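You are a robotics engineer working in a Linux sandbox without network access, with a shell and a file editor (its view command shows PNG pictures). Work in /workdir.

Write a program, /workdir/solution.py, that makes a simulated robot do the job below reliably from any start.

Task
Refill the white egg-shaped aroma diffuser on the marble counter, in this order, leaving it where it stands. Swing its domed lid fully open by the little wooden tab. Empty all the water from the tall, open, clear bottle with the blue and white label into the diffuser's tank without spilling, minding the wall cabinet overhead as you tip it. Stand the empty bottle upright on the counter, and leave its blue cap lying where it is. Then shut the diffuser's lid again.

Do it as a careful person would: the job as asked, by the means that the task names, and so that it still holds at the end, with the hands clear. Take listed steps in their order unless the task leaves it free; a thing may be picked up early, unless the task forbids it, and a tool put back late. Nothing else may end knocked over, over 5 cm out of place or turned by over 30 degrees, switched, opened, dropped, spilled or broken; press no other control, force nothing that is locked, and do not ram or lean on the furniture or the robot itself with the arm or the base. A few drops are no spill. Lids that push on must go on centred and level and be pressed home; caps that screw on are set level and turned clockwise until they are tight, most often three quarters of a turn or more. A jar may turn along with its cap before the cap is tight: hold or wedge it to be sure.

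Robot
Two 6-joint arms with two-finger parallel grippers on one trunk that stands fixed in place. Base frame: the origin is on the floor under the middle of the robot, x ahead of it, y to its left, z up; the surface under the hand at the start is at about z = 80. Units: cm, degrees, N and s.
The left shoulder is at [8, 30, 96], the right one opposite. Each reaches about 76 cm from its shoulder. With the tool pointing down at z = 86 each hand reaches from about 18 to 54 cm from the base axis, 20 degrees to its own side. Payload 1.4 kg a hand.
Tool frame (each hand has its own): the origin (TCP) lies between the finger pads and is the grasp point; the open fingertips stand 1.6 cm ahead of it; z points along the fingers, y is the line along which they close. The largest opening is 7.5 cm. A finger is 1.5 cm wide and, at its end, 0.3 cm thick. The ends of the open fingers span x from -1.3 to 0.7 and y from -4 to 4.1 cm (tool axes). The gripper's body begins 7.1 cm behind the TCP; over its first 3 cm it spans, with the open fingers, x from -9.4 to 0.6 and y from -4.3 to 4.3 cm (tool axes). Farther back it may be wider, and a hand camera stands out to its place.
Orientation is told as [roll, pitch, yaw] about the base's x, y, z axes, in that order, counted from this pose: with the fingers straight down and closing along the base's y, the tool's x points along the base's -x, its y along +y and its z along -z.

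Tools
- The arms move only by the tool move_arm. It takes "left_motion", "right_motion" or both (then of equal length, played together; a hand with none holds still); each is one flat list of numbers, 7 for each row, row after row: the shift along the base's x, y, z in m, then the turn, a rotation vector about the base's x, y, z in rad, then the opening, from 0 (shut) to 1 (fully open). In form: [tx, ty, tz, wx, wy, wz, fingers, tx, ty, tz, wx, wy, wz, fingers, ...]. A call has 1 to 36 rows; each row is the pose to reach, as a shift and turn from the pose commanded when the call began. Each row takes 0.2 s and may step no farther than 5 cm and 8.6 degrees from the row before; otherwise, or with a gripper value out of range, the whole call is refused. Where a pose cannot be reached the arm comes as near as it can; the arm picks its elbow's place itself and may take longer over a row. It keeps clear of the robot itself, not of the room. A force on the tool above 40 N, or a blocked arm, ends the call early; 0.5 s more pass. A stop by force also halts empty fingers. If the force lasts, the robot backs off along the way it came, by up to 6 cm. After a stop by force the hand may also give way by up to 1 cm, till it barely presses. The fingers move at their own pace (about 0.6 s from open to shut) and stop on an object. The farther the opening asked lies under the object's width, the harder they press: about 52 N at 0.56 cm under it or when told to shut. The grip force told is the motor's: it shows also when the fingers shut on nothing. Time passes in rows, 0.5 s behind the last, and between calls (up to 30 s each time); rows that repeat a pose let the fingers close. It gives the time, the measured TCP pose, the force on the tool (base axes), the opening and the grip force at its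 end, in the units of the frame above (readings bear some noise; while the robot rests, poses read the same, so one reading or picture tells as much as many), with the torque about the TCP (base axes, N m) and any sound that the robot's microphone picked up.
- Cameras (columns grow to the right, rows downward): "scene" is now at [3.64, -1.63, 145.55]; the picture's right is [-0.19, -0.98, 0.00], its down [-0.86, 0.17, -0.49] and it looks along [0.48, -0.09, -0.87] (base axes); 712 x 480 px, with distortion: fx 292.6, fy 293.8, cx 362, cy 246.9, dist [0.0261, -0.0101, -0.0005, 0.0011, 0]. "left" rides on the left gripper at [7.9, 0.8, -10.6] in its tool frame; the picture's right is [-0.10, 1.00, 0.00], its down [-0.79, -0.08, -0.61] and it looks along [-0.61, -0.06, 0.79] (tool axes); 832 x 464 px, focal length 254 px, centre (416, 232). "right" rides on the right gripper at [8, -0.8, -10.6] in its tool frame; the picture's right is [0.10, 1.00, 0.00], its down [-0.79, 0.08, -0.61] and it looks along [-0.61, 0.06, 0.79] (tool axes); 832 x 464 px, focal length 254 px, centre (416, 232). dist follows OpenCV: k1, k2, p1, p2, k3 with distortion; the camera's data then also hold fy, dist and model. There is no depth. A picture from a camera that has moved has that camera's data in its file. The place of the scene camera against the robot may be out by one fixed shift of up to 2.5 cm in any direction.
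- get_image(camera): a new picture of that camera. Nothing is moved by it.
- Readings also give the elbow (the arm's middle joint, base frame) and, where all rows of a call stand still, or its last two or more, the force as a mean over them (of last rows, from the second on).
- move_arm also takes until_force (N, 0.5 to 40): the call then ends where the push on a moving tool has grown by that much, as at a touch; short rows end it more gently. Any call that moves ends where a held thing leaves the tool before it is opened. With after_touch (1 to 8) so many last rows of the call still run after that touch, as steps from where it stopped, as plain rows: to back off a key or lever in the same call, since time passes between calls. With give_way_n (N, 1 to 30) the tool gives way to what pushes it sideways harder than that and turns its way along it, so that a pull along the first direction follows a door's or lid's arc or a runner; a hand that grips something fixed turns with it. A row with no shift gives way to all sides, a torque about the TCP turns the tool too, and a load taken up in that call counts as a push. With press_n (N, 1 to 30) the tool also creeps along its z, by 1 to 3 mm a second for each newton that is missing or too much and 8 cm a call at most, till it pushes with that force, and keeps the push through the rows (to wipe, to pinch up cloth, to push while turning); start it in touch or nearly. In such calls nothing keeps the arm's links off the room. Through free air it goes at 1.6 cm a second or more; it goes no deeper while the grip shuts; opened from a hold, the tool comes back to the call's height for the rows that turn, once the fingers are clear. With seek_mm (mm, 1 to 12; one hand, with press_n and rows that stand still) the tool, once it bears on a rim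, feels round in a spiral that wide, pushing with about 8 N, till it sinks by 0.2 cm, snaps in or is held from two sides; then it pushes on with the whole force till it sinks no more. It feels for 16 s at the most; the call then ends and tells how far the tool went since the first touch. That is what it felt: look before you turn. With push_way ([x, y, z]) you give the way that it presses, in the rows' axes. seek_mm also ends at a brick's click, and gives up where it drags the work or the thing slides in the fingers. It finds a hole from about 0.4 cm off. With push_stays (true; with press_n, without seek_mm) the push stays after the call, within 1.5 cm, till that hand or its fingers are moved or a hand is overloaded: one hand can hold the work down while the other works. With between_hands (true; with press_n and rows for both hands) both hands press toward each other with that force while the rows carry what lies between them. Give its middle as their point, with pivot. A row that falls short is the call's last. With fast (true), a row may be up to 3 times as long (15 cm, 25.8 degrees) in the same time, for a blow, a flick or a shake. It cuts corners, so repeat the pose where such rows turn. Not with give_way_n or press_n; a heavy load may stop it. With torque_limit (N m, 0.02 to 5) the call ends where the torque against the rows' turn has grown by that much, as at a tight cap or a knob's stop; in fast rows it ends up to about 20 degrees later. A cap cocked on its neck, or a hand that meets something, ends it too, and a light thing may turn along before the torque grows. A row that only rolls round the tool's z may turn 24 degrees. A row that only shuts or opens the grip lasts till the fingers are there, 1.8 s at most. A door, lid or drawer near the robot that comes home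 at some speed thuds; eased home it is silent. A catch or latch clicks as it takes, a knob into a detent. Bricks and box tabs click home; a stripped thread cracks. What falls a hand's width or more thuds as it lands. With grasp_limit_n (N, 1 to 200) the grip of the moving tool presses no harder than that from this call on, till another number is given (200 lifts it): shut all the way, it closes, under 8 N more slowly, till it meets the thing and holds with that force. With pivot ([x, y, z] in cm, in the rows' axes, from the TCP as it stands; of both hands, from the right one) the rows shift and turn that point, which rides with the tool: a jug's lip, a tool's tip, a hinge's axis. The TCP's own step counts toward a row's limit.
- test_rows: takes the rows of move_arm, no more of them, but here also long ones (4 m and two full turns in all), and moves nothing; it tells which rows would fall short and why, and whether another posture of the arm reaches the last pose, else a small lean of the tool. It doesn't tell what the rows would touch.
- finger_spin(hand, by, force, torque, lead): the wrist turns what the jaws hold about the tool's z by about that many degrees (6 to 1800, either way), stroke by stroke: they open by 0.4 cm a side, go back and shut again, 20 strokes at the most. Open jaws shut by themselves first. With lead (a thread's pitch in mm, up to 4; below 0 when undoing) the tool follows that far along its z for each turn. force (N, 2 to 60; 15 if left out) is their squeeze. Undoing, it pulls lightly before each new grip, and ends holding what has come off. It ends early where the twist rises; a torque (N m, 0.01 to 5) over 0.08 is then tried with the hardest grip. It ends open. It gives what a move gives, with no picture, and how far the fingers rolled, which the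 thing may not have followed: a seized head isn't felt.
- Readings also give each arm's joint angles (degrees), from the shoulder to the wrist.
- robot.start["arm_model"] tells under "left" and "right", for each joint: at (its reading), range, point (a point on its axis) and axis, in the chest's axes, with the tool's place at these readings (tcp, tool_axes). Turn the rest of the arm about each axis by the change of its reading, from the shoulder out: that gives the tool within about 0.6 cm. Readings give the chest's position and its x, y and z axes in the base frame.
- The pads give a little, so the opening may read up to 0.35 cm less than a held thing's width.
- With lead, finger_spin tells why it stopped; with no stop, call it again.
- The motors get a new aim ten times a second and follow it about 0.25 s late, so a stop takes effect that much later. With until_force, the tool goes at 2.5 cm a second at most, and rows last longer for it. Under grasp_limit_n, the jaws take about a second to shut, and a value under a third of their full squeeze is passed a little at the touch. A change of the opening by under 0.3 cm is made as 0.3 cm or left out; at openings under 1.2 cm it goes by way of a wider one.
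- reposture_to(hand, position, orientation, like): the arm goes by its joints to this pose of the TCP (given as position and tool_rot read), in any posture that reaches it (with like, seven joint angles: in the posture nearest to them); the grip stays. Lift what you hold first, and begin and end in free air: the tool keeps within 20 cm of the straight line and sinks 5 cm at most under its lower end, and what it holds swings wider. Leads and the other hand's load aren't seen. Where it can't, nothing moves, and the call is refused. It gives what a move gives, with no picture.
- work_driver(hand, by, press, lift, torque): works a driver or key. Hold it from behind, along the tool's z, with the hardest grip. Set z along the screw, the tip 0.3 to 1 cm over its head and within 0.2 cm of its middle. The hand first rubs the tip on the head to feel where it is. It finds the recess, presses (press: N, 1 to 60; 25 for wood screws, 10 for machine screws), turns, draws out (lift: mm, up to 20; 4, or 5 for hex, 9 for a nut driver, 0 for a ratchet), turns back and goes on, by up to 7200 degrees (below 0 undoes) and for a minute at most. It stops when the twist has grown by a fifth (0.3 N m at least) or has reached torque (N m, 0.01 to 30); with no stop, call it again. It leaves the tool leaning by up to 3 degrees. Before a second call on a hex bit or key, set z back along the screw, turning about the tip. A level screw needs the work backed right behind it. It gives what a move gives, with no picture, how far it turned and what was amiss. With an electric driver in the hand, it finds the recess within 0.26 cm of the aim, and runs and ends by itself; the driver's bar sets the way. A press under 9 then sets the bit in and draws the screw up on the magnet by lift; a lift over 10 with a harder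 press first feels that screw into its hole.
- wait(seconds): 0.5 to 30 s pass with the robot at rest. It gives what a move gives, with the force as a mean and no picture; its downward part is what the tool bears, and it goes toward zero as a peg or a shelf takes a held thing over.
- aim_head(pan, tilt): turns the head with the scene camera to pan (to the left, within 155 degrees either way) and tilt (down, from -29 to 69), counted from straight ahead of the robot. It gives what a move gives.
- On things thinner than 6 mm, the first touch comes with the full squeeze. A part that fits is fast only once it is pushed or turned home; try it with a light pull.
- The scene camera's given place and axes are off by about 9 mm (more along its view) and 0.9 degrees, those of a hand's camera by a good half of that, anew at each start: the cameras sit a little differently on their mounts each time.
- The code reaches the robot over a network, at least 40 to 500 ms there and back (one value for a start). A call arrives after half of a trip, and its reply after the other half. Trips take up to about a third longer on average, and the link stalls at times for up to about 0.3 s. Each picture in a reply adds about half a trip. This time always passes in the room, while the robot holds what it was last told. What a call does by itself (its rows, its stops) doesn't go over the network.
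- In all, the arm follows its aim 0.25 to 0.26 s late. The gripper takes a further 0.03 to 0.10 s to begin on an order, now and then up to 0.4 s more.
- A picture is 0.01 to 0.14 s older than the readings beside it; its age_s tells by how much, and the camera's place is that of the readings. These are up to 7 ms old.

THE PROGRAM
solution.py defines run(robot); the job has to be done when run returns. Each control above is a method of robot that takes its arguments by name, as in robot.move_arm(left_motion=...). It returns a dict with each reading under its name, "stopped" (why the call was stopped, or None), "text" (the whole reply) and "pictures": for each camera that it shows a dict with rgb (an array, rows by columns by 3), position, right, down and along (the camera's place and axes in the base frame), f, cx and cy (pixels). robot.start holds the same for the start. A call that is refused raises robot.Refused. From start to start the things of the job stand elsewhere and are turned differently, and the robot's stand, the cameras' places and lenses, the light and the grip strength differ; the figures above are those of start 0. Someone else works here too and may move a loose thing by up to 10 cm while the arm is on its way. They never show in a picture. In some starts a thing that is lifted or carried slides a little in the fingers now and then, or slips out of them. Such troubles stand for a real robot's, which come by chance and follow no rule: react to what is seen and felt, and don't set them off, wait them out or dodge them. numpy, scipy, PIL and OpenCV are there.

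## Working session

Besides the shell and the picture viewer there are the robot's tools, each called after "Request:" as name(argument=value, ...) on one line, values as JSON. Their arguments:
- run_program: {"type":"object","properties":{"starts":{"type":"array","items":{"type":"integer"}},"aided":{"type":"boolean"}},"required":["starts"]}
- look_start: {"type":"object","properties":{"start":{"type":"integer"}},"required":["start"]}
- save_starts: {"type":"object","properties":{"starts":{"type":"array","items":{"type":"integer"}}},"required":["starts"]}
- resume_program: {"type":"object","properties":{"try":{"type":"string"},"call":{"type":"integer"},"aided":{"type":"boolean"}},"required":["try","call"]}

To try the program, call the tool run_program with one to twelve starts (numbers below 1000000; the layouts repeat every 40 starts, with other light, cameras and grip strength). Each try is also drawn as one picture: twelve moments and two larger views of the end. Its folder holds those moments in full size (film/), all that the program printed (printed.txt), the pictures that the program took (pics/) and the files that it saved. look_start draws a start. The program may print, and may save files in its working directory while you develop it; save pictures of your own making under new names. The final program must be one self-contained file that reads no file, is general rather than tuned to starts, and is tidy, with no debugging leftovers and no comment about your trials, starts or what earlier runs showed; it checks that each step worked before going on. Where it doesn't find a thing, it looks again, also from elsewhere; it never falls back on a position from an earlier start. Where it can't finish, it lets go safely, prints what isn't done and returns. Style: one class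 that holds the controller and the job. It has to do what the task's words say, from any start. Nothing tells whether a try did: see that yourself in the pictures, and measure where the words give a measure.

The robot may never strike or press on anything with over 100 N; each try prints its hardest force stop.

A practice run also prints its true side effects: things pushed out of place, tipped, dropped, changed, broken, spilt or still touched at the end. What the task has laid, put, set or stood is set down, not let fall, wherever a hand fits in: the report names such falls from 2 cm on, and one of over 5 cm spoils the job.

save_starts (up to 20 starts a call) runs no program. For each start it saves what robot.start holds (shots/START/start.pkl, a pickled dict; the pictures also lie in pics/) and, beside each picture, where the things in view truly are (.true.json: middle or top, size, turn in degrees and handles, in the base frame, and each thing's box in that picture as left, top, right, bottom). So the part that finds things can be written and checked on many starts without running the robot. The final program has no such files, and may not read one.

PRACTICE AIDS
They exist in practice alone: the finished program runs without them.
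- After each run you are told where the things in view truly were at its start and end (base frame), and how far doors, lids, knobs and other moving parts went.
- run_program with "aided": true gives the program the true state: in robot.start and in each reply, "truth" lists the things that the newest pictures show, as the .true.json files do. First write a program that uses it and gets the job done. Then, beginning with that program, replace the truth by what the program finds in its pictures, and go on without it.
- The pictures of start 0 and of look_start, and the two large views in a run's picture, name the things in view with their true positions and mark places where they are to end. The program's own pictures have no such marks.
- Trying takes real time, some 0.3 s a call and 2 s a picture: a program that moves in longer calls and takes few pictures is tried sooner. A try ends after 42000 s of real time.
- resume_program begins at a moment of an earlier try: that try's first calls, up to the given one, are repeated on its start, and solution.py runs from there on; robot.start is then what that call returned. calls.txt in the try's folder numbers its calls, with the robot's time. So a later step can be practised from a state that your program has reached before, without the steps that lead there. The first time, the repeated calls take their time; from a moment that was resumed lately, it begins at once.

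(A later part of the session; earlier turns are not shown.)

```bash
cd /workdir; cat src/00_head.py src/10_vision.py
```

```text
"""Refill the aroma diffuser: open its lid, empty the bottle into it, stand the bottle up, shut the lid.

Lengths are in cm and angles in radians. One Kalman filter holds where the things are and how far
the arms and cameras are from their readings; it is fed by fitting outlines to the pictures. Every
motion is planned with the arm's own kinematics against a model of the room.
"""
import math
from types import SimpleNamespace

import cv2
import numpy as np
from scipy.ndimage import distance_transform_edt, grey_erosion, map_coordinates
from scipy.spatial.transform import Rotation

DEG = math.pi / 180
UP = np.array([0.0, 0.0, 1.0])
HANDS = ("right", "left")
CAMERAS = ("scene",) + HANDS
OTHER = {"right": "left", "left": "right"}
SIDE = {"right": 1, "left": -1}
THINGS = ("bottle", "diffuser")

# The arm, from the shoulder out.
ARM_BASE = {hand: np.array([6.0, -30.0 * side, 96.0]) for hand, side in SIDE.items()}
SHOULDER, UPPER_ARM, FOREARM, WRIST, HAND, CRANK = 2.0, 26.4, 25.22, 7.4, 16.62, 4.4
FOREARM_BEND = 13.76 * DEG
JOINT_LOW = np.radians([-140, -84, 24, -86, 8, -116])
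JOINT_HIGH = np.radians([140, 114, 166, 86, 172, 116])
# How far friction makes each joint trail its command, and how much more for each cm of reach.
JOINT_FRICTION = np.radians([[0.2, 0, 0.5, 0.33, 0.24, 0.28], [0, 0.019, 0, 0, 0, 0]])
# The trunk's platform and shoulders as boxes (middle, half size), alike to the left and right.
TRUNK = np.array([[[0, 0, 80], [17.0, 43, 6.5]], [[0, 30, 80], [11.5, 4.5, 21]]])
REST = np.radians([-4, -36, 119, 62, 90, 0])
# Where the head looks, and how the arms are turned from their rest, to see the counter anew.
LOOKS = ((-12, 50, [0, 0, 0, 0, 0, 0]), (-25, 56, [14, 0, -6, 4, 0, 0]), (0, 46, [4, -6, 0, -6, -15, 0]))
TOOL_DOWN = np.diag([-1.0, 1.0, -1.0])
FULL_OPENING = 7.5
CAMERA_PLACE = {"right": np.array([8.02, -0.75, -10.52]), "left": np.array([7.91, 0.86, -10.63])}
CAMERA_AXES = {hand: np.array([[0.0975 * side, 0.9952, 0.0], [-0.7871, 0.0771 * side, -0.612],
                               [-0.6091, 0.0596 * side, 0.7908]]).T for hand, side in SIDE.items()}
# A finger's outline as its own camera sees it (tool axes, y counted outward from the pad).
FINGER_OUTLINE = np.array([[-3.51, 0, -2.4], [-0.7, 0, 1.6], [0.59, 0, 1.6], [0.59, 0.26, 1.6],
                           [0.71, 0.66, -1.22], [0.74, 1.88, -4.2]])
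FINGER_HULL = np.vstack([FINGER_OUTLINE, [[0.8, 2.6, -5.4], [0.8, 2.6, -6.5], [0.8, 0, -6.5], [-5, 0, -4]]])
PALM_HULL = np.array([[x, y, z] for x in (-9.2, 0.8) for y in (-4.5, 4.5) for z in (-5.4, -8.3)])
# Points on the ends of the shut fingers.
FINGERTIP = np.array([0.0, 0.0, 1.6])
FINGERTIP_POINTS = np.array([[0.6 - share * (1.3 + 0.7 * back), side * (0.26 + 0.145 * back), 1.6 - back]
                             for back in (0, 0.25, 0.5, 0.8, 1.1, 1.5, 1.9, 2.4, 3.0, 3.8)
                             for share in (0, 0.3, 0.65, 1) for side in (1, -1)])
# Balls (x, y, z, radius) that hold a finger and the rest of the hand; the first of them are the fingers' ends.
FINGER_BALLS = np.array([[-0.45, 0.13, 1.35, 0.3], [0.35, 0.13, 1.35, 0.3], [-1.3, 0.2, 0, 0.45], [0.3, 0.2, 0, 0.45],
                         [-2.3, 0.35, -1.5, 0.6], [0.2, 0.35, -1.5, 0.6], [-3.3, 0.6, -3.2, 0.9], [-0.1, 0.7, -3.2, 1.0],
                         [-0.4, 1.3, -5.2, 1.4], [-4.2, 1.3, -5.0, 1.4], [-7.7, 1.2, -5.3, 1.5]])
TIP_BALLS = 14
HAND_BALLS = np.array([[x, y, -7.2, 1.8] for x in (-7.8, -4.3, -0.7) for y in (-3.2, 0, 3.2)]
                      + [[-4.4, 0, z, 3.1] for z in (-10.5, -13.5, -16.5)]
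                      + [[8.6, 0, -11.3, 2.4], [4.5, 0, -11.3, 1.0], [1, 0, -11.3, 1.0]])

# The furniture, and the centimetre grid on which the things that stand about are mapped.
COUNTER, COUNTER_DEPTH = 80.0, 55.0
MAP_CORNER, MAP_SIZE = np.array([15.0, -62.0, COUNTER]), (72, 112, 40)
TILE_HEIGHT, TALLEST = 15.08, 24.0
CABINET_HEIGHT, CABINET_DEPTH = 50.0, 25.0
SOCKET_HEIGHT, PLUGS_HALF = 22.0, np.array([4.0, 6.0, 3.2])
TILE_THICKNESS = 0.8

# The diffuser as (radius, height) profiles; its x axis points from the hinge to the tab.
FOOT_PROFILE = np.array([[5.34, 0.0], [6.08, 1.2], [5.9, 3.6]])
BODY_PROFILE = np.array([[5.28, 3.6], [5.56, 5.5], [5.22, 8.3], [4.63, 11.0]])
DOME_PROFILE = np.array([[4.62, 11.05], [3.25, 12.9], [1.8, 13.65], [0.3, 14.1]])
HINGE = np.array([-4.8, 0.0, 11.1])
TAB_MIDDLE, TAB_HALF = np.array([4.94, 0.0, 11.5]), np.array([0.79, 1.11, 0.18])
# Where its cord turns toward the socket.
CORD_LOOP = np.array([-10.0, 0.0, 2.5])
LID_OPEN, OPEN_WITHIN, SHUT_WITHIN = 105 * DEG, 7 * DEG, 3.5 * DEG
# Ways to touch the lid: at a spot of the dome or (None) at the tab, with shut fingers (0) or one open finger.
LIFTING = ((None, 0), (None, 1), (None, -1))
SHUTTING = (((2.0, 0.0), 0), ((1.5, 3.0), 0), ((1.5, -3.0), 0)) + LIFTING
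DIFFUSER_SPREAD = [2.5, 2.5, 0.15, 1.3 * DEG, 1.3 * DEG, 0.25]

# The bottle: its profile, and the heights of its blue band, label line and neck ring.
BOTTLE_RADIUS, BOTTLE_HEIGHT, NECK_RADIUS = 3.39, 18.8, 1.51
BOTTLE_PROFILE = np.array([[3.4, 0.0], [3.4, 13.5], [1.6, 17.0], [1.5, 18.8]])
BOTTLE_BALLS = np.array([[0, 0, z, r] for z, r in ((2.4, 3.8), (5.5, 3.7), (8.5, 3.7), (11.5, 3.7), (15, 2.7), (17.6, 1.8))])
BAND_LOW, BAND_HIGH, LABEL_TOP, NECK_RING = 2.49, 4.12, 11.45, 17.31
LIP = np.array([1.25, 0.0, BOTTLE_HEIGHT])
BOTTLE_SPREAD = [2.5, 2.5, 0.03, 0.003, 0.003]
# How far a thing may have been nudged on the counter, and the bottle may have slid in the fingers.
NUDGE = {"diffuser": np.array([0.9, 0.9, 0, 0.005, 0.005, 0.12]), "bottle": np.array([0.9, 0.9, 0, 0, 0])}
SLIP, SLIDES = np.array([1.2, 0.05, 0.8, 5 * DEG, 8 * DEG]), (0, 2, 4, -2)
# Ways to hold it (the tool's dip, the height of the grip), and from how far behind and above the hand may come.
GRIPS = ((13 * DEG, 9.1), (18 * DEG, 7.8), (7 * DEG, 10.4))
APPROACHES = ((7.0, 1.5), (5.0, 6.0))
LIFT, SQUEEZE = 4.0, 20
# The pour: the tilt; how far the lip stays short of the tank's middle, and over its rim; how much it draws
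# back for each cm that it has to be higher; and how much that matters, as a longer fall splashes.
POUR = np.array([[0, 11, 12, 0, 0.1], [15, 8.7, 10.8, 0, 0.1], [30, 6.2, 8.7, 0, 0.1], [44, 4.0, 6.5, 0, 0.1],
                 [56, 2.7, 5.2, 0, 0.1], [68, 1.6, 4.3, 0, 0.1], [80, 0.6, 3.2, 0.1, 0.6], [92, 0.1, 2.4, 0.3, 2.5],
                 [103, 0.7, 2.1, 0.45, 3.5], [113, 0.4, 1.8, 0.25, 1.5], [122, 0.1, 1.8, 0.1, 0.4],
                 [129, 0, 1.8, 0.1, 0.15]]) * [DEG, 1, 1, 1, 1]
# The tilts at which the aim is checked while no water runs yet, and then the tilt row by row:
# in one brisk sweep, as a thin stream splashes.
DRY_TILTS = np.radians([44, 68])
WET_TILTS = np.radians(np.r_[69, 71, np.linspace(73.5, 104, 13), np.linspace(106, 129, 16)])
DRAINED = 124 * DEG

# Plans that cost less than EASY need no better; those over FEASIBLE touch something or overrun a joint.
EASY, FEASIBLE = 2.5, 50
MOST_STEPS = 18

# Kinds of outline, told along the outline's outward normal.
COOLER, WARMER, BLUE_LINE, ANY_EDGE, TILE_EDGE, BRIGHTER = range(6)


def unit(v):
    return v / (np.linalg.norm(v, axis=-1, keepdims=True) + 1e-12)


def about(axis, angle):
    """Rotation matrices about the x (0), y (1) or z (2) axis."""
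    angle = np.asarray(angle, float)
    i, j = (axis + 1) % 3, (axis + 2) % 3
    m = np.zeros(angle.shape + (3, 3))
    m[..., axis, axis] = 1
    m[..., i, i] = m[..., j, j] = np.cos(angle)
    m[..., j, i] = np.sin(angle)
    m[..., i, j] = -m[..., j, i]
    return m


def turn(vector):
    """The rotation matrices of rotation vectors."""
    return Rotation.from_rotvec(vector).as_matrix()


def turn_vector(matrix):
    return Rotation.from_matrix(matrix).as_rotvec()


def tilted(xy):
    return turn([xy[0], xy[1], 0.0])


def rotate(matrix, vector):
    return np.einsum("...ij,...j->...i", matrix, vector)


def along(points, at):
    """Places on the broken lines through rows of points, with at running from 0 to 1."""
    at = np.asarray(at) * (points.shape[-2] - 1)
    k = np.minimum(at.astype(int), points.shape[-2] - 2)
    return points[..., k, :] + (points[..., k + 1, :] - points[..., k, :]) * (at - k)[..., None]


def tool_axes(heading, dip, roll):
    """Axes of a tool that points at a heading, dips under the level and is rolled about its fingers."""
    return about(2, heading) @ about(1, np.asarray(dip) - math.pi / 2) @ TOOL_DOWN @ about(2, roll)


def circle(radius, height, count=32):
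    a = np.arange(count) * 2 * math.pi / count
    return np.column_stack([radius * np.cos(a), radius * np.sin(a), np.full(count, height)])


def revolve(profile):
    return np.vstack([circle(r, z) for r, z in profile])


def profile_distance(profile, points):
    """Signed distance, a little short at the edges, from the convex solid that a profile sweeps out."""
    r, z = np.hypot(points[..., 0], points[..., 1]), points[..., 2]
    side = -np.inf
    for (r0, z0), (r1, z1) in zip(profile[:-1], profile[1:]):
        side = np.maximum(side, ((r - r0) * (z1 - z0) - (z - z0) * (r1 - r0)) / math.hypot(r1 - r0, z1 - z0))
    return np.maximum(side, np.maximum(profile[0, 1] - z, z - profile[-1, 1]))


def box_distance(middle, half, points):
    d = np.abs(points - middle) - half
    return np.linalg.norm(np.maximum(d, 0), axis=-1) + np.minimum(d.max(-1), 0)


def forward(hand, q):
    """The joints' places and the tool's pose for joint angles q (any leading shape)."""
    side, q = SIDE[hand], np.asarray(q, float)
    swing = about(2, side * q[..., 0])
    pitch = q[..., 1] + q[..., 2] + q[..., 3]
    shoulder = ARM_BASE[hand] + SHOULDER * swing[..., 0]
    elbow = shoulder + UPPER_ARM * (swing @ about(1, q[..., 1]))[..., 2]
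    wrist = elbow + FOREARM * (swing @ about(1, q[..., 1] + q[..., 2] - FOREARM_BEND))[..., 2]
    link = swing @ about(1, pitch)
    knuckle = wrist + WRIST * link[..., 2]
    axes = link @ about(0, side * (q[..., 4] - math.pi / 2)) @ about(2, side * q[..., 5])
    tcp = knuckle + HAND * axes[..., 2] + CRANK * axes[..., 0]
    return SimpleNamespace(shoulder=shoulder, elbow=elbow, wrist=wrist, knuckle=knuckle,
                           motor=-link[..., 0], tcp=tcp, axes=axes)


def inverse(hand, tcp, axes):
    """Joint angles for tool poses; a pose out of reach gets an elbow angle below its range."""
    side = SIDE[hand]
    w = tcp - HAND * axes[..., 2] - CRANK * axes[..., 0] - ARM_BASE[hand]
    swing = np.arctan2(w[..., 1], w[..., 0])
    local = about(2, -swing) @ axes
    z, x = local[..., 2], local[..., 0]
    pitch = np.arctan2(z[..., 0], z[..., 2]) % (2 * math.pi)
    u = np.hypot(w[..., 0], w[..., 1]) - SHOULDER - WRIST * np.sin(pitch)
    v = w[..., 2] - WRIST * np.cos(pitch)
    c = (u * u + v * v - UPPER_ARM ** 2 - FOREARM ** 2) / (2 * UPPER_ARM * FOREARM)
    bend = np.arccos(np.clip(c, -1, 1))
    lift = np.arctan2(u, v) - np.arctan2(FOREARM * np.sin(bend), UPPER_ARM + FOREARM * np.cos(bend))
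    elbow = bend + FOREARM_BEND - np.maximum(c - 1, 0)
    x0 = np.stack([np.cos(pitch), np.zeros_like(pitch), -np.sin(pitch)], -1)
    roll = np.arctan2((x * np.cross(z, x0)).sum(-1), (x * x0).sum(-1))
    return np.stack([side * swing, lift, elbow, pitch - lift - elbow,
                     math.pi / 2 - side * np.arcsin(np.clip(z[..., 1], -1, 1)), side * roll], -1)


def friction(q):
    arm = forward("right", q)
    return JOINT_FRICTION[0] + JOINT_FRICTION[1] * np.linalg.norm((arm.knuckle - arm.shoulder)[:2])


def joint_room(q):
    """How far the joint nearest to an end of its range is from it."""
    return np.minimum(q - JOINT_LOW, JOINT_HIGH - q).min(-1)


def shortfall(value, wanted, leeway=0.0):
    """A cost that grows as a margin is used up, and is unbearable once its leeway is gone too."""
    return 4 * np.maximum(1 - value / wanted, 0) ** 2 + 120 * np.maximum(-value / wanted, 0) + 1000 * (value < -leeway)


def cheapest_path(layers, toll):
    """The cheapest way through layers of costs on a grid, by one cell a layer at most; toll is by axis."""
    offsets = np.indices((3,) * len(toll)) - 1
    fees = np.tensordot(toll, np.abs(offsets), 1)
    totals = [layers[0]]
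    for layer in layers[1:]:
        totals.append(layer + grey_erosion(totals[-1], structure=-fees, mode="nearest"))
    cells = [np.array(np.unravel_index(np.argmin(totals[-1]), layers[0].shape))]
    for total in totals[-2::-1]:
        near = np.clip(cells[-1] + offsets.reshape(len(toll), -1).T, 0, np.array(total.shape) - 1)
        cells.append(near[np.argmin(total[tuple(near.T)] + fees.ravel())])
    return np.array(cells[::-1]), totals[-1].min() / len(layers)


def smoothed(points, cost):
    """A path with its corners rounded off as far as that costs little."""
    limit = cost(points) + 0.25
    for _ in range(12):
        rounder = np.vstack([points[0], (points[:-2] + 4 * points[1:-1] + points[2:]) / 6, points[-1]])
        if cost(rounder) > limit:
            break
        points = rounder
    return points


def grid(*axes):
    return np.stack(np.meshgrid(*axes, indexing="ij"), -1)


class Trouble(Exception):
    """Something did not go as planned."""


class DiffuserRefill:
    """The controller and the job."""

    def __init__(self, robot):
        self.robot = robot
        self.random = np.random.default_rng(0)
        self.joints, self.width, self.force = {}, {}, {}
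        self.read(robot.start)
        self.command = {hand: self.joints[hand].copy() for hand in HANDS}
        self.sag = {hand: np.zeros(6) for hand in HANDS}
        self.opening = {hand: FULL_OPENING for hand in HANDS}
        self.pictured_at = {hand: self.joints[hand].copy() for hand in HANDS}
        self.holder = None
        self.home = None
        self.pour_cost = 0.0
        self.lid_touched = self.emptied = False
        self.setbacks = 0
        self.unseen = {name: 0 for name in THINGS}
        self.stops = {hand: [] for hand in HANDS}
        self.grip_axes = np.eye(3)
        self.clutter = np.full(MAP_SIZE, 50.0)
        self.side_wall = -45.0
        self.start_filter()

    # ------------------------------------------------------------------ what is known

    def start_filter(self):
        """Lay out the state with the spread of each entry."""
        spreads = {"head": [1.6] * 3 + [0.6 * DEG] * 3, "wall": [5.0], "lid": [0.1 * DEG],
                   "diffuser": DIFFUSER_SPREAD, "bottle": BOTTLE_SPREAD}
        for hand in HANDS:
            spreads[hand + " joints"] = np.radians([0.7, 1, 1, 2.5, 2, 2.5])
            spreads[hand + " base"] = [1.3] * 3 + [0.7 * DEG] * 2
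            spreads[hand + " rest"] = [0.12] * 3 + [0.2 * DEG] * 3
            spreads[hand + " mount"] = [0.4] * 3 + [0.3 * DEG] * 3
        ends = np.cumsum([len(s) for s in spreads.values()])
        self.part = {name: slice(end - len(s), end) for (name, s), end in zip(spreads.items(), ends)}
        self.spread = np.concatenate(list(spreads.values()))
        self.state = np.zeros(len(self.spread))
        self.cov = np.diag(self.spread ** 2)
< truncated lines 308-653 >
...s) & ((model.kind != ANY_EDGE) | good)
        groups = {"diffuser": np.isin(model.frame, ("diffuser", "lid")), "bottle": model.frame == "bottle", "tab": model.name == "tab"}
        return SimpleNamespace(state=x, cov=np.linalg.inv(total), model=model, good=good,
                               found={name: int((good & mine).sum()) for name, mine in groups.items()},
                               due={name: int((due & mine).sum()) for name, mine in groups.items()})

    @staticmethod
    def shows(fit, name):
        return fit.found[name] >= max(20, 0.55 * fit.due[name])

    def hides(self, view, name):
        """Whether too little of a thing could show in a picture to tell if it is there."""
        model = self.outlines(view, (name,))
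        return (self.in_picture(view, self.drawn(view, model, self.state)) & (model.kind != ANY_EDGE) & (model.name != "tab")).sum() < 20

    def track(self, view, name):
        """Whether a picture shows a thing about where it is expected; if so, the filter learns from the picture."""
        things, kept = THINGS + ("wall",), (self.state.copy(), self.cov.copy())
        fit, held = self.fit(view, things), name == "bottle" and self.holder
        if fit.found[name] < 0.85 * fit.due[name] and not self.hides(view, name):
            self.loosen(name, SLIP if held else NUDGE[name])
            for slide in SLIDES if held and not self.shows(fit, name) else (0,):
                self.get(name)[:3] = self.get(name, kept[0])[:3] - slide * self.grip_axes[:, 2]
                nudged = self.fit(view, things)
                if nudged.found[name] > 1.12 * fit.found[name] + 5:
                    fit = nudged
        self.note("track", view, name, fit)
        self.state, self.cov = (fit.state, fit.cov) if self.shows(fit, name) else kept
        return self.shows(fit, name)

    def age_rest(self, hand):
        """What the arm's model leaves unexplained holds only near the posture where it was seen."""
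        keep = math.exp(-np.sum(((self.joints[hand] - self.pictured_at[hand]) / (40 * DEG)) ** 2)) * 0.95
        part = self.part[hand + " rest"]
        self.state[part] *= keep
        self.cov[part, :] *= keep
        self.cov[:, part] *= keep
        self.loosen(hand + " rest", self.spread[part] * math.sqrt(1 - keep ** 2))
        self.pictured_at[hand] = self.joints[hand].copy()

    # ------------------------------------------------------------------ searching the counter

    def search_counter(self, view, score):
        """The place on the counter that scores best; score gets a function that reads rings round each place."""
        pose = self.camera_pose(view)
        places = np.stack(np.meshgrid(np.arange(20, 82, 0.6), np.arange(-48, 30, 0.6)), -1).reshape(-1, 2)
        facing = np.arctan2(*(pose[0][:2] - places).T[::-1])

        def ring(channel, radius, height, span=65, count=9):
            a = facing[:, None] + np.radians(np.linspace(-span, span, count))
            points = np.stack([places[:, :1] + radius * np.cos(a), places[:, 1:] + radius * np.sin(a),
                               np.full(a.shape, COUNTER + height)], -1)
            return self.sample(channel, self.project(view, pose, points))

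        return places[np.argmax(score(ring))]

    def search_diffuser(self, view):
        """Look for a wooden band under a plain white body."""
        def score(ring):
            wood = ring(view.warmth, 6.0, 2.4, 80, 11)
            white = [ring(view.warmth, r, z) for r, z in ((5.5, 5.5), (5.2, 8.3), (4.8, 10.2))]
            light = np.hstack([ring(view.light, r, z) for r, z in ((5.5, 5.5), (5.2, 8.3), (4.8, 10.2))])
            inner = np.clip(wood - ring(view.warmth, 5.4, 5.8, 60, 11), 0, 0.7).mean(1)
            outer = np.clip(wood - ring(view.warmth, 7.6, 0, 80, 11), 0, 0.7).mean(1)
            neutral = np.median(view.warmth[view.light > np.median(view.light)])
            plain = np.clip(np.abs(np.hstack(white) - neutral), 0, 0.5).mean(1)
            dark = np.clip(np.median(view.light) - light, 0, 0.5).mean(1)
            return np.minimum(inner, outer) + 0.5 * (inner + outer) - plain - dark
        return self.search_counter(view, score)

    def search_bottle(self, view):
        """Look for a blue band, a blue line and a blue ring over one another."""
        valley = cv2.GaussianBlur(view.warmth, (0, 0), 3.0) - view.warmth

        def score(ring):
            band = ring(view.warmth, BOTTLE_RADIUS, (BAND_LOW + BAND_HIGH) / 2)
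            above, below = ring(view.warmth, BOTTLE_RADIUS, 6.5), ring(view.warmth, BOTTLE_RADIUS + 1, 0)
            stripe = np.clip(np.minimum(above, below) - band, 0, 0.5).mean(1)
            line = np.clip(ring(valley, BOTTLE_RADIUS, LABEL_TOP, 165, 12), -0.1, 0.15).mean(1)
            neck = np.clip(ring(valley, NECK_RADIUS, NECK_RING, 165, 12), -0.1, 0.3).mean(1)
            return stripe + line + 1.5 * neck
        return self.search_counter(view, score)

    def tab_evidence(self, views, origins, axes):
        """For some frames of the lid, how much the pictures speak for a small wooden patch at the tab, or against it."""
        total = 0
        for view in views:
            pose = self.camera_pose(view)
            world = origins[:, None] + (TAB_MIDDLE + [[0.3, 0, 0], [0.3, 0.6, 0], [0.3, -0.6, 0]]) @ np.swapaxes(axes, 1, 2)
            pixels = self.project(view, pose, world)
            size = view.picture["f"] * 2.0 / np.maximum((world[:, 0] - pose[0]) @ pose[1][:, 2], 1)
            around = self.sample(view.warmth, pixels[:, :1] + size[:, None, None] * circle(1, 0, 12)[:, :2])
            strength = np.clip(self.sample(view.warmth, pixels).mean(1) - np.sort(around, 1)[:, -3:].mean(1), 0, 0.7)
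            ray = world[:, :1] + np.arange(1, 12, 1.0)[:, None] * unit(pose[0] - world[:, :1])
            clear = np.minimum(profile_distance(DOME_PROFILE, (ray - origins[:, None]) @ axes),
                               profile_distance(BODY_PROFILE, ray - self.diffuser()[0])).min(1)
            shown = np.clip(0.7 + 1.5 * clear, 0, 1) * self.in_picture(view, pixels[:, 0])
            behind_hand = self.sample(view.grey, pixels[:, 0]) < 70
            total += shown * np.maximum(strength - 0.15, -0.15 * ~behind_hand)
        return total

    def dome_doubt(self, views, origins, axes):
        """For some frames of the lid, how much colour the pictures show where its white dome should be."""
        world = origins[:, None] + np.vstack([circle(3.8, 11.5, 8), circle(2, 13, 4)]) @ np.swapaxes(axes, 1, 2)
        total = 0
        for view in views:
            pose = self.camera_pose(view)
            dome, body = (self.project(view, pose, points) for points in (world, self.diffuser()[0] + circle(3, 8)))
            colour = sum(np.abs(self.sample(channel, dome) - np.median(self.sample(channel, body))) for channel in (view.warmth, view.green))
            total += 6 * np.clip(colour - 0.09, 0, 0.12).mean(1)
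        return total

    def lid_follows(self, views, angle, way):
        """Take the lid to be at an angle, unless the pictures show its tab well short of that."""
        angles = np.radians(np.arange(-2, 110, 2))
        evidence = self.tab_evidence(views, *self.lid(angle=angles))
        behind = way * (angle - angles) > 14 * DEG
        self.note("behind", angle, angles, evidence)
        follows = evidence[behind].max(initial=0) < max(0.15, 2 * evidence[~behind].max())
        self.reset("lid", angle if follows else angles[np.argmax(evidence)], [3 * DEG])
        return follows

    def search_lid(self, views):
        """Turn the diffuser, and swing its lid if that was touched, to put the tab where the pictures have it."""
        yaw = self.get("diffuser")[5]
        angles = np.radians(np.arange(-2, 110, 1.5)) if self.lid_touched else [0.0]
        turns, angles = grid(np.radians(np.arange(-180, 180, 3)), angles).reshape(-1, 2).T
        upright = tilted(self.get("diffuser")[3:5]) @ about(2, yaw + turns)
        swung = upright @ about(1, -angles)
        origins = self.diffuser()[0] + upright @ HINGE - swung @ HINGE
        evidence = self.tab_evidence(views, origins, swung)
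        best = np.argmax(evidence - self.dome_doubt(views, origins, swung) - 0.4 * self.lid_touched * np.minimum(np.abs(turns), 1))
        self.note("lid search", np.column_stack([yaw + turns, angles]), evidence, best)
        self.get("diffuser")[5] += turns[best]
        self.loosen("diffuser", [0, 0, 0, 0, 0, min(abs(turns[best]), 0.15)])
        if self.lid_touched:
            self.reset("lid", angles[best], [3 * DEG])
        return evidence[best] > 0.1

    def search_walls(self, view):
        """Find how far ahead the green tiles stand, and the side wall near which they end."""
        pose, xs, ys = self.camera_pose(view), np.arange(55, 105, 0.4), np.arange(-75, -30, 0.5)

        def green(x, y, heights):
            return self.sample(view.green, self.project(view, pose, grid(x, y, COUNTER + np.array(heights))))

        across = np.arange(-30, 30, 2.0)
        below, above, lowest = np.moveaxis(green(xs, across, [TILE_HEIGHT - 1, TILE_HEIGHT + 1, 1.5]), -1, 0)
        best = np.argmax(np.median(below - above, 1) + np.median(lowest - green(xs - 1.5, across, [0])[..., 0], 1))
        self.reset("wall", xs[best], [1.5])
        tiled = green([xs[best]], ys, [11, 12, 13])[0].mean(1) > np.median(0.8 * below[best] + 0.2 * above[best])
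        self.side_wall = ys[np.argmax(np.r_[tiled[:-2] & tiled[1:-1] & tiled[2:], True])] - 3

    def search_socket(self, view):
        """Where along the wall the white socket plate is set in the warm paint."""
        ys = np.arange(-40, 45, 0.5)
        points = grid(self.get("wall"), ys, COUNTER + SOCKET_HEIGHT + np.array([2.5, 3.5]))[0]
        white = self.sample(view.light - 2 * view.warmth, self.project(view, self.camera_pose(view), points)).mean(1)
        runs = np.convolve(white, np.ones(24), "valid")
        return ys[np.argmax(runs[24:-24] - np.maximum(runs[:-48], runs[48:])) + 36]

    def search(self, view, name):
        """Search a picture for the diffuser or the bottle, and believe the find only if the outlines fit."""
        kept = self.state.copy(), self.cov.copy()
        if name == "bottle":
            self.reset("bottle", [*self.search_bottle(view), 0, 0, 0], BOTTLE_SPREAD)
        else:
            self.reset("diffuser", [*self.search_diffuser(view), 0, 0, 0, self.get("diffuser")[5]], DIFFUSER_SPREAD)
            self.search_lid([view])
        fit = self.fit(view, (name,))
        self.note("search", view, name, fit)
        self.state, self.cov = (fit.state, fit.cov) if self.shows(fit, name) else kept
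        return self.shows(fit, name)

    # ------------------------------------------------------------------ mapping what else stands about

    def covered(self, view, pose):
        """The pixels that the arms, the diffuser and the bottle fill."""
        frames = self.frames(view)
        hulls = [revolve(profile + [0.5, 0]) @ frames[name][1].T + frames[name][0] for name, profile in
                 (("diffuser", FOOT_PROFILE), ("diffuser", BODY_PROFILE), ("lid", DOME_PROFILE + [0.8, 0.3]), ("bottle", BOTTLE_PROFILE))]
        corners = unit(grid(*[[-1, -0.4, 0.4, 1]] * 3).reshape(-1, 3))
        for hand in HANDS:
            centres, radii = self.spheres(self.arm(hand, self.joints[hand]), self.width[hand])
            hulls += [centre + corners * (radius + 0.8) for centre, radius in zip(centres, radii)]
        mask = np.zeros(view.grey.shape, np.uint8)
        for hull in hulls:
            if ((hull - pose[0]) @ pose[1][:, 2]).min() > 2:
                cv2.fillConvexPoly(mask, cv2.convexHull(self.project(view, pose, hull).astype(np.int32)), 1)
        return mask > 0

    def from_cords(self, socket, cells):
        """The distance from where cords may hang: under the diffuser's, were it taut round the body, and its neighbour's."""
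        origin, axes = self.diffuser()
        cord = np.linspace(socket + [-3, -3, -3], origin + axes @ CORD_LOOP, 40) - origin
        for _ in range(300):
            cord[1:-1] = (cord[:-2] + cord[2:]) / 2
            cord[:, :2] *= np.maximum(FOOT_PROFILE[1, 0] / np.linalg.norm(cord[:, :2], axis=1, keepdims=True), 1)
        under = np.zeros(MAP_SIZE, bool)
        for point in np.vstack([origin + cord, socket + np.linspace([-3, 3, -3], [-10, 2, -16], 15)]):
            under |= (np.linalg.norm(cells[:, :, :1, :2] - point[:2], axis=-1) < 0.75) & (cells[..., 2] < point[2])
        return distance_transform_edt(~under)

    def map_clutter(self, views):
        """Carve away the space in which any picture shows bare marble or wall; what is left stands on the counter."""
        cells, wall = grid(*map(np.arange, MAP_SIZE)) + MAP_CORNER, self.get("wall")[0]
        x, y = cells[..., 0, 0], cells[..., 0, 1]
        counter = (x > wall - COUNTER_DEPTH + 2) & (x < wall - 4) & (y > self.side_wall + 2)
        free, strange = cells[..., 2] > COUNTER + TALLEST, np.zeros_like(counter)
        for view in views:
            pose = self.camera_pose(view)
            pixels = self.project(view, pose, cells)
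            shown = self.in_picture(view, pixels) & ((cells - pose[0]) @ pose[1][:, 2] > 2)
            u, v = np.moveaxis(np.rint(pixels).astype(int) * shown[..., None], -1, 0)
            shown &= ~self.covered(view, pose)[v, u]
            marble = counter & shown[..., 0]
            light, warmth, green = (cv2.medianBlur(channel, 5) - np.median(channel[v[marble, 0], u[marble, 0]])
                                    for channel in (view.light, view.warmth, view.green))
            tiles = (np.abs(green - 0.13) < 0.09) & (np.abs(warmth + 0.13) < 0.09) & (light > -0.6)
            odd = (light < -1.0) | ~tiles & ((warmth + 1.7 * green > 0.04) | (warmth < -0.12))
            size = 2 * round(150 / np.linalg.norm(pose[0] - self.diffuser()[0])) + 1
            odd = cv2.morphologyEx(odd.astype(np.uint8), cv2.MORPH_OPEN, np.ones((size, size)))
            odd = cv2.morphologyEx(odd, cv2.MORPH_CLOSE, np.ones((2 * size + 1, 2 * size + 1)))
            self.note("mask", view, odd)
            free |= shown & (cv2.dilate(odd, np.ones((3, 3)))[v, u] == 0)
            strange |= marble & (odd[v[..., 0], u[..., 0]] > 0)
        for origin, radius in ((self.diffuser()[0], 9), (self.bottle()[0], 5)):
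            strange &= np.hypot(x - origin[0], y - origin[1]) > radius
        heights = np.logical_and.accumulate(~free, axis=2).sum(2) * strange
        # Tall things may end in thin or white tops that the pictures don't set off.
        heights = np.where(heights > 11, np.minimum(heights + 7, TALLEST), heights)
        self.note("map", heights)
        socket = np.array([wall, self.search_socket(views[0]), COUNTER + SOCKET_HEIGHT])
        solid = (cells[..., 2] < COUNTER + heights[..., None]) | (box_distance(socket, PLUGS_HALF, cells) < 0)
        self.clutter = np.minimum(distance_transform_edt(~solid) - 0.5, self.from_cords(socket, cells))
```

```bash
cd /workdir; cat src/00_head.py src/10_vision.py | sed -n 305,655p
```

```text
        self.spread = np.concatenate(list(spreads.values()))
        self.state = np.zeros(len(self.spread))
        self.cov = np.diag(self.spread ** 2)
        for hand in HANDS:
            # However the joints are off, the fingertips stay within millimetres of their reading.
            slope = self.slopes(lambda x: self.tool(hand, x)[0], self.entries(self.arm_parts(hand)))
            gain = self.cov @ slope.T @ np.linalg.inv(slope @ self.cov @ slope.T + 0.5 ** 2 * np.eye(3))
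            self.cov -= gain @ slope @ self.cov

    @staticmethod
    def arm_parts(hand):
        return [hand + " joints", hand + " base", hand + " rest"]

    def entries(self, names):
        return np.concatenate([np.arange(len(self.state))[self.part[name]] for name in names])

    def get(self, name, x=None):
        return (self.state if x is None else x)[self.part[name]]

    def reset(self, name, value, spread):
        """Forget a part of the state and start it anew."""
        part = self.part[name]
        self.state[part] = value
        self.cov[part, :] = self.cov[:, part] = 0
        self.cov[part, part] = np.diag(np.square(spread, dtype=float))

    def loosen(self, name, spread):
        """Allow for a part of the state having changed."""
        self.cov[self.part[name], self.part[name]] += np.diag(np.square(spread, dtype=float))

    def slopes(self, function, entries, x=None):
        x = self.state if x is None else x
        here = function(x)
        slope = np.zeros((len(here), len(x)))
        for k in entries:
            nudged = x.copy()
            nudged[k] += 1e-4
            slope[:, k] = (function(nudged) - here) * 1e4
        return slope

    def arm(self, hand, q, x=None):
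        """Where the arm truly is at the joint readings q."""
        base, rest = self.get(hand + " base", x), self.get(hand + " rest", x)
        arm, lean = forward(hand, q + self.get(hand + " joints", x)), tilted(base[3:])
        for name in ("shoulder", "elbow", "wrist", "knuckle", "tcp"):
            setattr(arm, name, (getattr(arm, name) - ARM_BASE[hand]) @ lean.T + ARM_BASE[hand] + base[:3] + rest[:3])
        arm.axes = turn(rest[3:]) @ lean @ arm.axes
        return arm

    def tool(self, hand, x=None):
        arm = self.arm(hand, self.joints[hand], x)
        return arm.tcp, arm.axes

    def solve(self, hand, tcp, axes):
        """The joint readings at which the tool truly has these poses."""
        base, rest = self.get(hand + " base"), self.get(hand + " rest")
        lean = tilted(base[3:])
        tcp = (tcp - ARM_BASE[hand] - base[:3] - rest[:3]) @ lean + ARM_BASE[hand]
        return inverse(hand, tcp, (turn(rest[3:]) @ lean).T @ axes) - self.get(hand + " joints")

    def diffuser(self, x=None):
        d = self.get("diffuser", x)
        return d[:3] + COUNTER * UP, tilted(d[3:5]) @ about(2, d[5])

    def lid(self, x=None, angle=None):
        """The frame in which the lid's shape is that of the shut lid."""
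        origin, axes = self.diffuser(x)
        swung = axes @ about(1, -(self.get("lid", x)[0] if angle is None else np.asarray(angle)))
        return origin + axes @ HINGE - swung @ HINGE, swung

    def bottle_in_hand(self, x=None):
        b = self.get("bottle", x)
        return b[:3].copy(), self.grip_axes @ tilted(b[3:])

    def bottle(self, x=None):
        """The middle of the bottle's foot, and its axes."""
        if self.holder is None:
            b = self.get("bottle", x)
            return b[:3] + COUNTER * UP, tilted(b[3:])
        tcp, axes = self.tool(self.holder, x)
        foot, held = self.bottle_in_hand(x)
        return tcp + axes @ foot, axes @ held

    def bottle_tilt(self):
        return math.acos(min(self.bottle()[1][2, 2], 1))

    # ------------------------------------------------------------------ pictures

    def view(self, camera, picture=None):
        """A new picture, as channels in which light and colour cast are mere offsets."""
        picture = picture or self.robot.get_image(camera=camera)["pictures"][camera]
        for hand in {camera, self.holder} & set(HANDS):
            self.age_rest(hand)
        rgb = cv2.GaussianBlur(np.asarray(picture["rgb"], np.float32), (0, 0), 0.7)
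        logs = np.log(rgb + 12)
        return SimpleNamespace(
            camera=camera, picture=picture, grey=rgb.mean(2), light=np.log(rgb.mean(2) + 12),
            warmth=logs[..., 0] - logs[..., 2], green=logs[..., 1] - logs[..., 0])

    def camera_pose(self, view, x=None):
        if view.camera == "scene":
            p, error = view.picture, self.get("head", x)
            return p["position"] + error[:3], np.column_stack([p["right"], p["down"], p["along"]]) @ turn(error[3:])
        tcp, axes = self.tool(view.camera, x)
        error = self.get(view.camera + " mount", x)
        return tcp + axes @ (CAMERA_PLACE[view.camera] + error[:3]), axes @ turn(error[3:]) @ CAMERA_AXES[view.camera]

    @staticmethod
    def project(view, pose, points):
        p = view.picture
        local = (points - pose[0]) @ pose[1]
        depth = np.maximum(local[..., 2], 0.5)
        x, y = local[..., 0] / depth, local[..., 1] / depth
        if "dist" in p:
            k1, k2, p1, p2, k3 = p["dist"]
            rr = np.minimum(x * x + y * y, 3.0)
            gain = 1 + rr * (k1 + rr * (k2 + rr * k3))
            x, y = (x * gain + 2 * p1 * x * y + p2 * (rr + 2 * x * x), y * gain + p1 * (rr + 2 * y * y) + 2 * p2 * x * y)
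        return np.stack([p["f"] * x + p["cx"], p.get("fy", p["f"]) * y + p["cy"]], -1)

    @staticmethod
    def sample(channel, pixels):
        return map_coordinates(channel, [pixels[..., 1], pixels[..., 0]], order=1, mode="nearest")

    @staticmethod
    def in_picture(view, pixels, border=3):
        rows, columns = view.grey.shape
        return ((pixels >= border) & (pixels < [columns - border, rows - border])).all(-1)

    @staticmethod
    def depth_inside(corners, pixels):
        """How far pixels lie inside the convex hull of some corners."""
        hull = cv2.convexHull(np.clip(corners, -5000, 5000).astype(np.float32))[:, 0].astype(float)
        along = unit(np.roll(hull, -1, 0) - hull)
        offset = pixels[:, None] - hull
        return (along[:, 0] * offset[..., 1] - along[:, 1] * offset[..., 0]).min(1)

    def frames(self, view, x=None):
        """The pose of each thing that has outlines."""
        frames = {"diffuser": self.diffuser(x), "lid": self.lid(x), "bottle": self.bottle(x),
                  "wall": (np.array([self.get("wall", x)[0], 0, COUNTER]), np.eye(3))}
        if view.camera != "scene":
            frames["fingers"] = self.tool(view.camera, x)
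        return frames

    def silhouette(self, view, pose, frame, corners, spacing):
        """Points and directions, in a thing's own frame, round the outline of a convex part of it."""
        world = corners @ frame[1].T + frame[0]
        if ((world - pose[0]) @ pose[1][:, 2]).min() < 1:
            return np.zeros((0, 3)), np.zeros((0, 3))
        pixels = self.project(view, pose, world).astype(np.float32)
        first = cv2.convexHull(pixels, returnPoints=False).ravel()
        second = np.roll(first, -1)
        lengths = np.linalg.norm(pixels[second] - pixels[first], axis=1)
        reach = np.r_[0, np.cumsum(lengths)]
        count = int(np.clip(reach[-1] / spacing, 8, 110))
        at = (np.arange(count) + 0.5) * reach[-1] / count
        k = np.searchsorted(reach, at) - 1
        step = corners[second[k]] - corners[first[k]]
        return corners[first[k]] + step * ((at - reach[k]) / lengths[k])[:, None], unit(step)

    def outlines(self, view, things, x=None):
        """The outline points that the picture should show of these things."""
        pose, frames, found = self.camera_pose(view, x), self.frames(view, x), []

        def pixels_of(frame, points):
            return self.project(view, pose, points @ frames[frame][1].T + frames[frame][0])

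        def add(name, frame, points, directions, kind, keep=True):
            keep = np.broadcast_to(keep, len(points))
            found.append((np.full(keep.sum(), name), np.full(keep.sum(), frame), points[keep], directions[keep],
                          np.broadcast_to(kind, len(points))[keep]))

        if "diffuser" in things:
            foot, body, dome = revolve(FOOT_PROFILE[1:]), revolve(BODY_PROFILE), revolve(DOME_PROFILE)
            tab = TAB_MIDDLE + TAB_HALF * np.array([[i, j, k] for i in (-1, 1) for j in (-1, 1) for k in (-1, 1)])
            hulls = {"foot": pixels_of("diffuser", foot), "body": pixels_of("diffuser", body),
                     "dome": pixels_of("lid", dome), "tab": pixels_of("lid", tab)}
            points, directions = self.silhouette(view, pose, frames["diffuser"], foot, 5)
            add("foot", "diffuser", points, directions, COOLER,
                self.depth_inside(hulls["body"], pixels_of("diffuser", points)) < -3)
            for name, other, frame, corners in (("body", "dome", "diffuser", body), ("dome", "body", "lid", dome)):
                points, directions = self.silhouette(view, pose, frames[frame], corners, 5)
                pixels = pixels_of(frame, points)
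                on_wood = self.depth_inside(hulls["foot"], pixels)
                add(name, frame, points, directions, np.where(on_wood > 0, WARMER, ANY_EDGE),
                    (np.abs(on_wood) > 2) & (self.depth_inside(hulls[other], pixels) < -1)
                    & (self.depth_inside(hulls["tab"], pixels) < -4))
            points, directions = self.silhouette(view, pose, frames["lid"], tab, 2.5)
            add("tab", "lid", points, directions, COOLER,
                self.depth_inside(hulls["foot"], pixels_of("lid", points))
                < np.maximum(self.depth_inside(hulls["body"], pixels_of("lid", points)), -2))
        if "bottle" in things:
            eye = (pose[0] - frames["bottle"][0]) @ frames["bottle"][1]
            for name, radius, height, kind in (("band", BOTTLE_RADIUS, BAND_LOW, COOLER),
                                               ("band", BOTTLE_RADIUS, BAND_HIGH, WARMER),
                                               ("line", BOTTLE_RADIUS, LABEL_TOP, BLUE_LINE),
                                               ("ring", NECK_RADIUS, NECK_RING, BLUE_LINE)):
                points = circle(radius, height, 24 if name == "ring" else 48)
                outward = unit(points * [1, 1, 0])
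                facing = (outward * unit(eye - points)).sum(1)
                seen = facing > 0.15 if name == "band" else (facing > 0.1) | (eye[2] > height + 3)
                add(name, "bottle", points, np.cross(UP, outward), kind, seen)
            label = np.vstack([circle(BOTTLE_RADIUS, BAND_LOW, 48), circle(BOTTLE_RADIUS, LABEL_TOP, 48)])
            points, directions = self.silhouette(view, pose, frames["bottle"], label, 6)
            add("label", "bottle", points, directions, ANY_EDGE, np.abs(directions[:, 2]) > 0.9)
        if "wall" in things:
            points = np.array([[0, y, TILE_HEIGHT] for y in np.arange(-40, 50, 2.5)])
            add("tiles", "wall", points, np.tile([0.0, 1, 0], (len(points), 1)), TILE_EDGE)
        if "fingers" in things and view.camera != "scene":
            at = np.r_[np.linspace(0.1, 0.9, 7), 1.5, 2.5, np.linspace(3.2, 3.85, 4), np.linspace(4.1, 4.9, 7)]
            at = at[at > 2] if self.width[view.camera] < 2.5 else at
            k = at.astype(int)
            for side in (1, -1):
                corners = (FINGER_OUTLINE + [0, self.width[view.camera] / 2, 0]) * [1, side, 1]
                step = corners[k + 1] - corners[k]
                add("fingers", "fingers", corners[k] + step * (at - k)[:, None], side * unit(step), BRIGHTER)
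        name, frame, point, direction, kind = (np.concatenate(column) for column in zip(*found))
        model = SimpleNamespace(name=name, frame=frame, point=point, direction=direction, kind=kind)
        keep = self.visible(view, pose, frames, model, x)
        return SimpleNamespace(**{key: value[keep] for key, value in vars(model).items()})

    @staticmethod
    def placed(frames, model, ahead=0.0):
        world = model.point + ahead * model.direction
        for name, (origin, axes) in frames.items():
            mine = model.frame == name
            world[mine] = world[mine] @ axes.T + origin
        return world

    def visible(self, view, pose, frames, model, x):
        """Which outline points neither a thing nor an arm hides."""
        world = self.placed(frames, model)
        pixels = self.project(view, pose, world)
        keep = ((world - pose[0]) @ pose[1][:, 2] > 2) & self.in_picture(view, pixels, -40)
        distance = np.linalg.norm(pose[0] - world, axis=1)
        sight = unit(pose[0] - world)
        steps = np.minimum(np.r_[0.4, 0.8, 1.4, np.arange(2.2, 70, 1.6)], distance[:, None])
        ray = world[:, None] + steps[..., None] * sight[:, None]
        local = {name: (ray - origin) @ axes for name, (origin, axes) in frames.items()}
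        for frame, profile in (("diffuser", BODY_PROFILE), ("diffuser", FOOT_PROFILE), ("lid", DOME_PROFILE)):
            keep &= profile_distance(profile, local[frame]).min(1) > -0.12
        keep &= (profile_distance(BOTTLE_PROFILE, local["bottle"]).min(1) > 0.2) | (model.frame == "bottle")
        for hand in HANDS:
            if hand == view.camera:
                tcp, axes = frames["fingers"]
                for corners in [PALM_HULL] + [(FINGER_HULL + [0, self.width[hand] / 2, 0]) * [1, s, 1] for s in (1, -1)]:
                    inside = self.depth_inside(self.project(view, pose, corners @ axes.T + tcp), pixels)
                    keep &= (inside < -4) | (model.frame == "fingers") | ((world - tcp) @ axes[:, 0] > 1.5)
            else:
                centres, radii = self.spheres(self.arm(hand, self.joints[hand], x), self.width[hand])
                offset = centres - world[:, None]
                along = np.clip((offset * sight[:, None]).sum(-1), 0, distance[:, None])
                miss = np.linalg.norm(offset - along[..., None] * sight[:, None], axis=-1)
                keep &= (miss > np.maximum(radii, 0.8)).all(1) | (model.frame == "fingers")
        return keep

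    def drawn(self, view, model, x, ahead=0.0):
        return self.project(view, self.camera_pose(view, x), self.placed(self.frames(view, x), model, ahead))

    def normals(self, view, model, x):
        pixels = self.drawn(view, model, x)
        along = unit(self.drawn(view, model, x, 0.02) - pixels)
        return pixels, np.column_stack([along[:, 1], -along[:, 0]])

    def find_edges(self, view, model, pixels, normals, reach):
        """For each outline point, how far along its normal its kind of edge lies, and whether there is one."""
        offsets = np.arange(-reach, reach + 0.01, 0.5)
        line = pixels[:, None] + normals[:, None] * offsets[:, None]

        def at(channel, shift):
            return self.sample(channel, line + shift * normals[:, None])

        warmer = at(view.warmth, 1.2) - at(view.warmth, -1.2)
        strength = np.choose(model.kind[:, None], [
            -warmer, warmer, (at(view.warmth, -3) + at(view.warmth, 3)) / 2 - at(view.warmth, 0),
            2 * np.abs(at(view.light, 1) - at(view.light, -1)) + np.abs(warmer),
            3 * np.abs(at(view.green, 1.2) - at(view.green, -1.2)),
            (at(view.grey, 1) - at(view.grey, -1)) / 150 * (at(view.grey, -3) < 110)])
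        rows = np.arange(len(pixels))
        best = np.clip(np.argmax(strength * (1 - 0.3 * (offsets / reach) ** 2), 1), 1, len(offsets) - 2)
        before, peak, after = (strength[rows, best + k] for k in (-1, 0, 1))
        curve = np.minimum(before - 2 * peak + after, -1e-6)
        shift = offsets[best] + 0.5 * np.clip(0.5 * (before - after) / curve, -1, 1)
        found = (peak > np.where(model.kind == BLUE_LINE, 0.08, 0.13)) & (peak >= 0.97 * np.maximum(before, after))
        return shift, found & self.in_picture(view, line[rows, best])

    def rough_fit(self, view, things, entries):
        """Search the filter's widest doubts for the state whose coloured outlines fall on coloured edges."""
        model = self.outlines(view, things)
        use = model.kind <= BLUE_LINE
        if use.sum() < 10:
            return self.state.copy()
        model = SimpleNamespace(**{key: value[use] for key, value in vars(model).items()})
        pixels, normals = self.normals(view, model, self.state)
        values, vectors = np.linalg.eigh(self.cov)
        root = vectors * np.sqrt(np.maximum(values, 0))
        slope = self.slopes(lambda x: self.drawn(view, model, x).ravel(), entries) @ root
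        _, sizes, modes = np.linalg.svd(slope, full_matrices=False)
        sizes, modes = sizes[:8] / math.sqrt(len(pixels)), modes[:8]
        moves, sign = slope @ modes.T, np.where(model.kind == COOLER, -1, 1)
        rows, columns = view.grey.shape
        best = np.zeros((1, len(modes)))
        for blur, width in ((5.0, 60.0), (3.5, 8.0), (2.0, 3.5), (1.5, 2.0)):
            smooth = cv2.GaussianBlur(view.warmth, (0, 0), blur)
            across, down = (cv2.Sobel(smooth, -1, i, 1 - i) * blur / 3.2 for i in (1, 0))
            valley = (cv2.GaussianBlur(view.warmth, (0, 0), 2.5 * blur) - smooth) * blur
            tries = best[self.random.integers(len(best), size=2000)]
            tries = tries + self.random.normal(size=tries.shape) * np.minimum(1.3, width / sizes)
            tries[:len(best)] = best
            at = np.rint(pixels + (tries @ moves.T).reshape(len(tries), -1, 2)).astype(int)
            u, v = np.clip(at[..., 0], 0, columns - 1), np.clip(at[..., 1], 0, rows - 1)
            strength = np.where(model.kind == BLUE_LINE, valley[v, u],
                                sign * (across[v, u] * normals[:, 0] + down[v, u] * normals[:, 1]))
            score = (np.clip(strength, -0.15, 0.4) * self.in_picture(view, at)).sum(1) - 0.25 * (tries ** 2).sum(1)
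            best = tries[np.argsort(-score)[:12]]
        return self.state + root @ modes.T @ best[0]

    def fit(self, view, things):
        """Fit the outlines of some things to a picture. Returns the new state, and how much of each outline was found."""
        if view.camera == "scene":
            names = ["head"]
        else:
            names = self.arm_parts(view.camera) + [view.camera + " mount"]
            things = tuple(things) + ("fingers",)
        if self.holder not in (None, view.camera):
            names += self.arm_parts(self.holder)
        entries = self.entries(names + [name for name in ("diffuser", "bottle", "wall") if name in things] + ["lid"])
        x, information = self.rough_fit(view, things, entries), np.linalg.inv(self.cov)
        unsure = view.camera != "scene" and np.diag(self.cov)[self.part[view.camera + " mount"]][1] > 0.04
        for reach in (6, 6, 5, 4, 3, 2.5, 2.5):
            model = self.outlines(view, things, x)
            pixels, normals = self.normals(view, model, x)
            shift, found = self.find_edges(view, model, pixels, normals, reach)
            scale = np.full(len(shift), reach / 3.5)
            if unsure and reach > 4:
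                fingers = model.kind == BRIGHTER
                far_shift, far_found = self.find_edges(view, model, pixels, normals, 20)
                shift[fingers], found[fingers], scale[fingers] = far_shift[fingers], far_found[fingers], 6
            slope = self.slopes(lambda y: (self.drawn(view, model, y) * normals).sum(1), entries, x)
            trust = found / np.where(model.kind == ANY_EDGE, 2.2, 1.2) ** 2
            step = np.zeros(len(x))
            for _ in range(4):
                weight = trust / (1 + ((shift - slope @ step) / scale) ** 2)
                total = information + slope.T @ (slope * weight[:, None])
                step = np.linalg.solve(total, slope.T @ (weight * shift) - information @ (x - self.state))
            x = x + step
        good = found & (np.abs(shift - slope @ step) < 1.3)
        due = self.in_picture(view, pixels) & ((model.kind != ANY_EDGE) | good)
        groups = {"diffuser": np.isin(model.frame, ("diffuser", "lid")), "bottle": model.frame == "bottle", "tab": model.name == "tab"}
        return SimpleNamespace(state=x, cov=np.linalg.inv(total), model=model, good=good,
```

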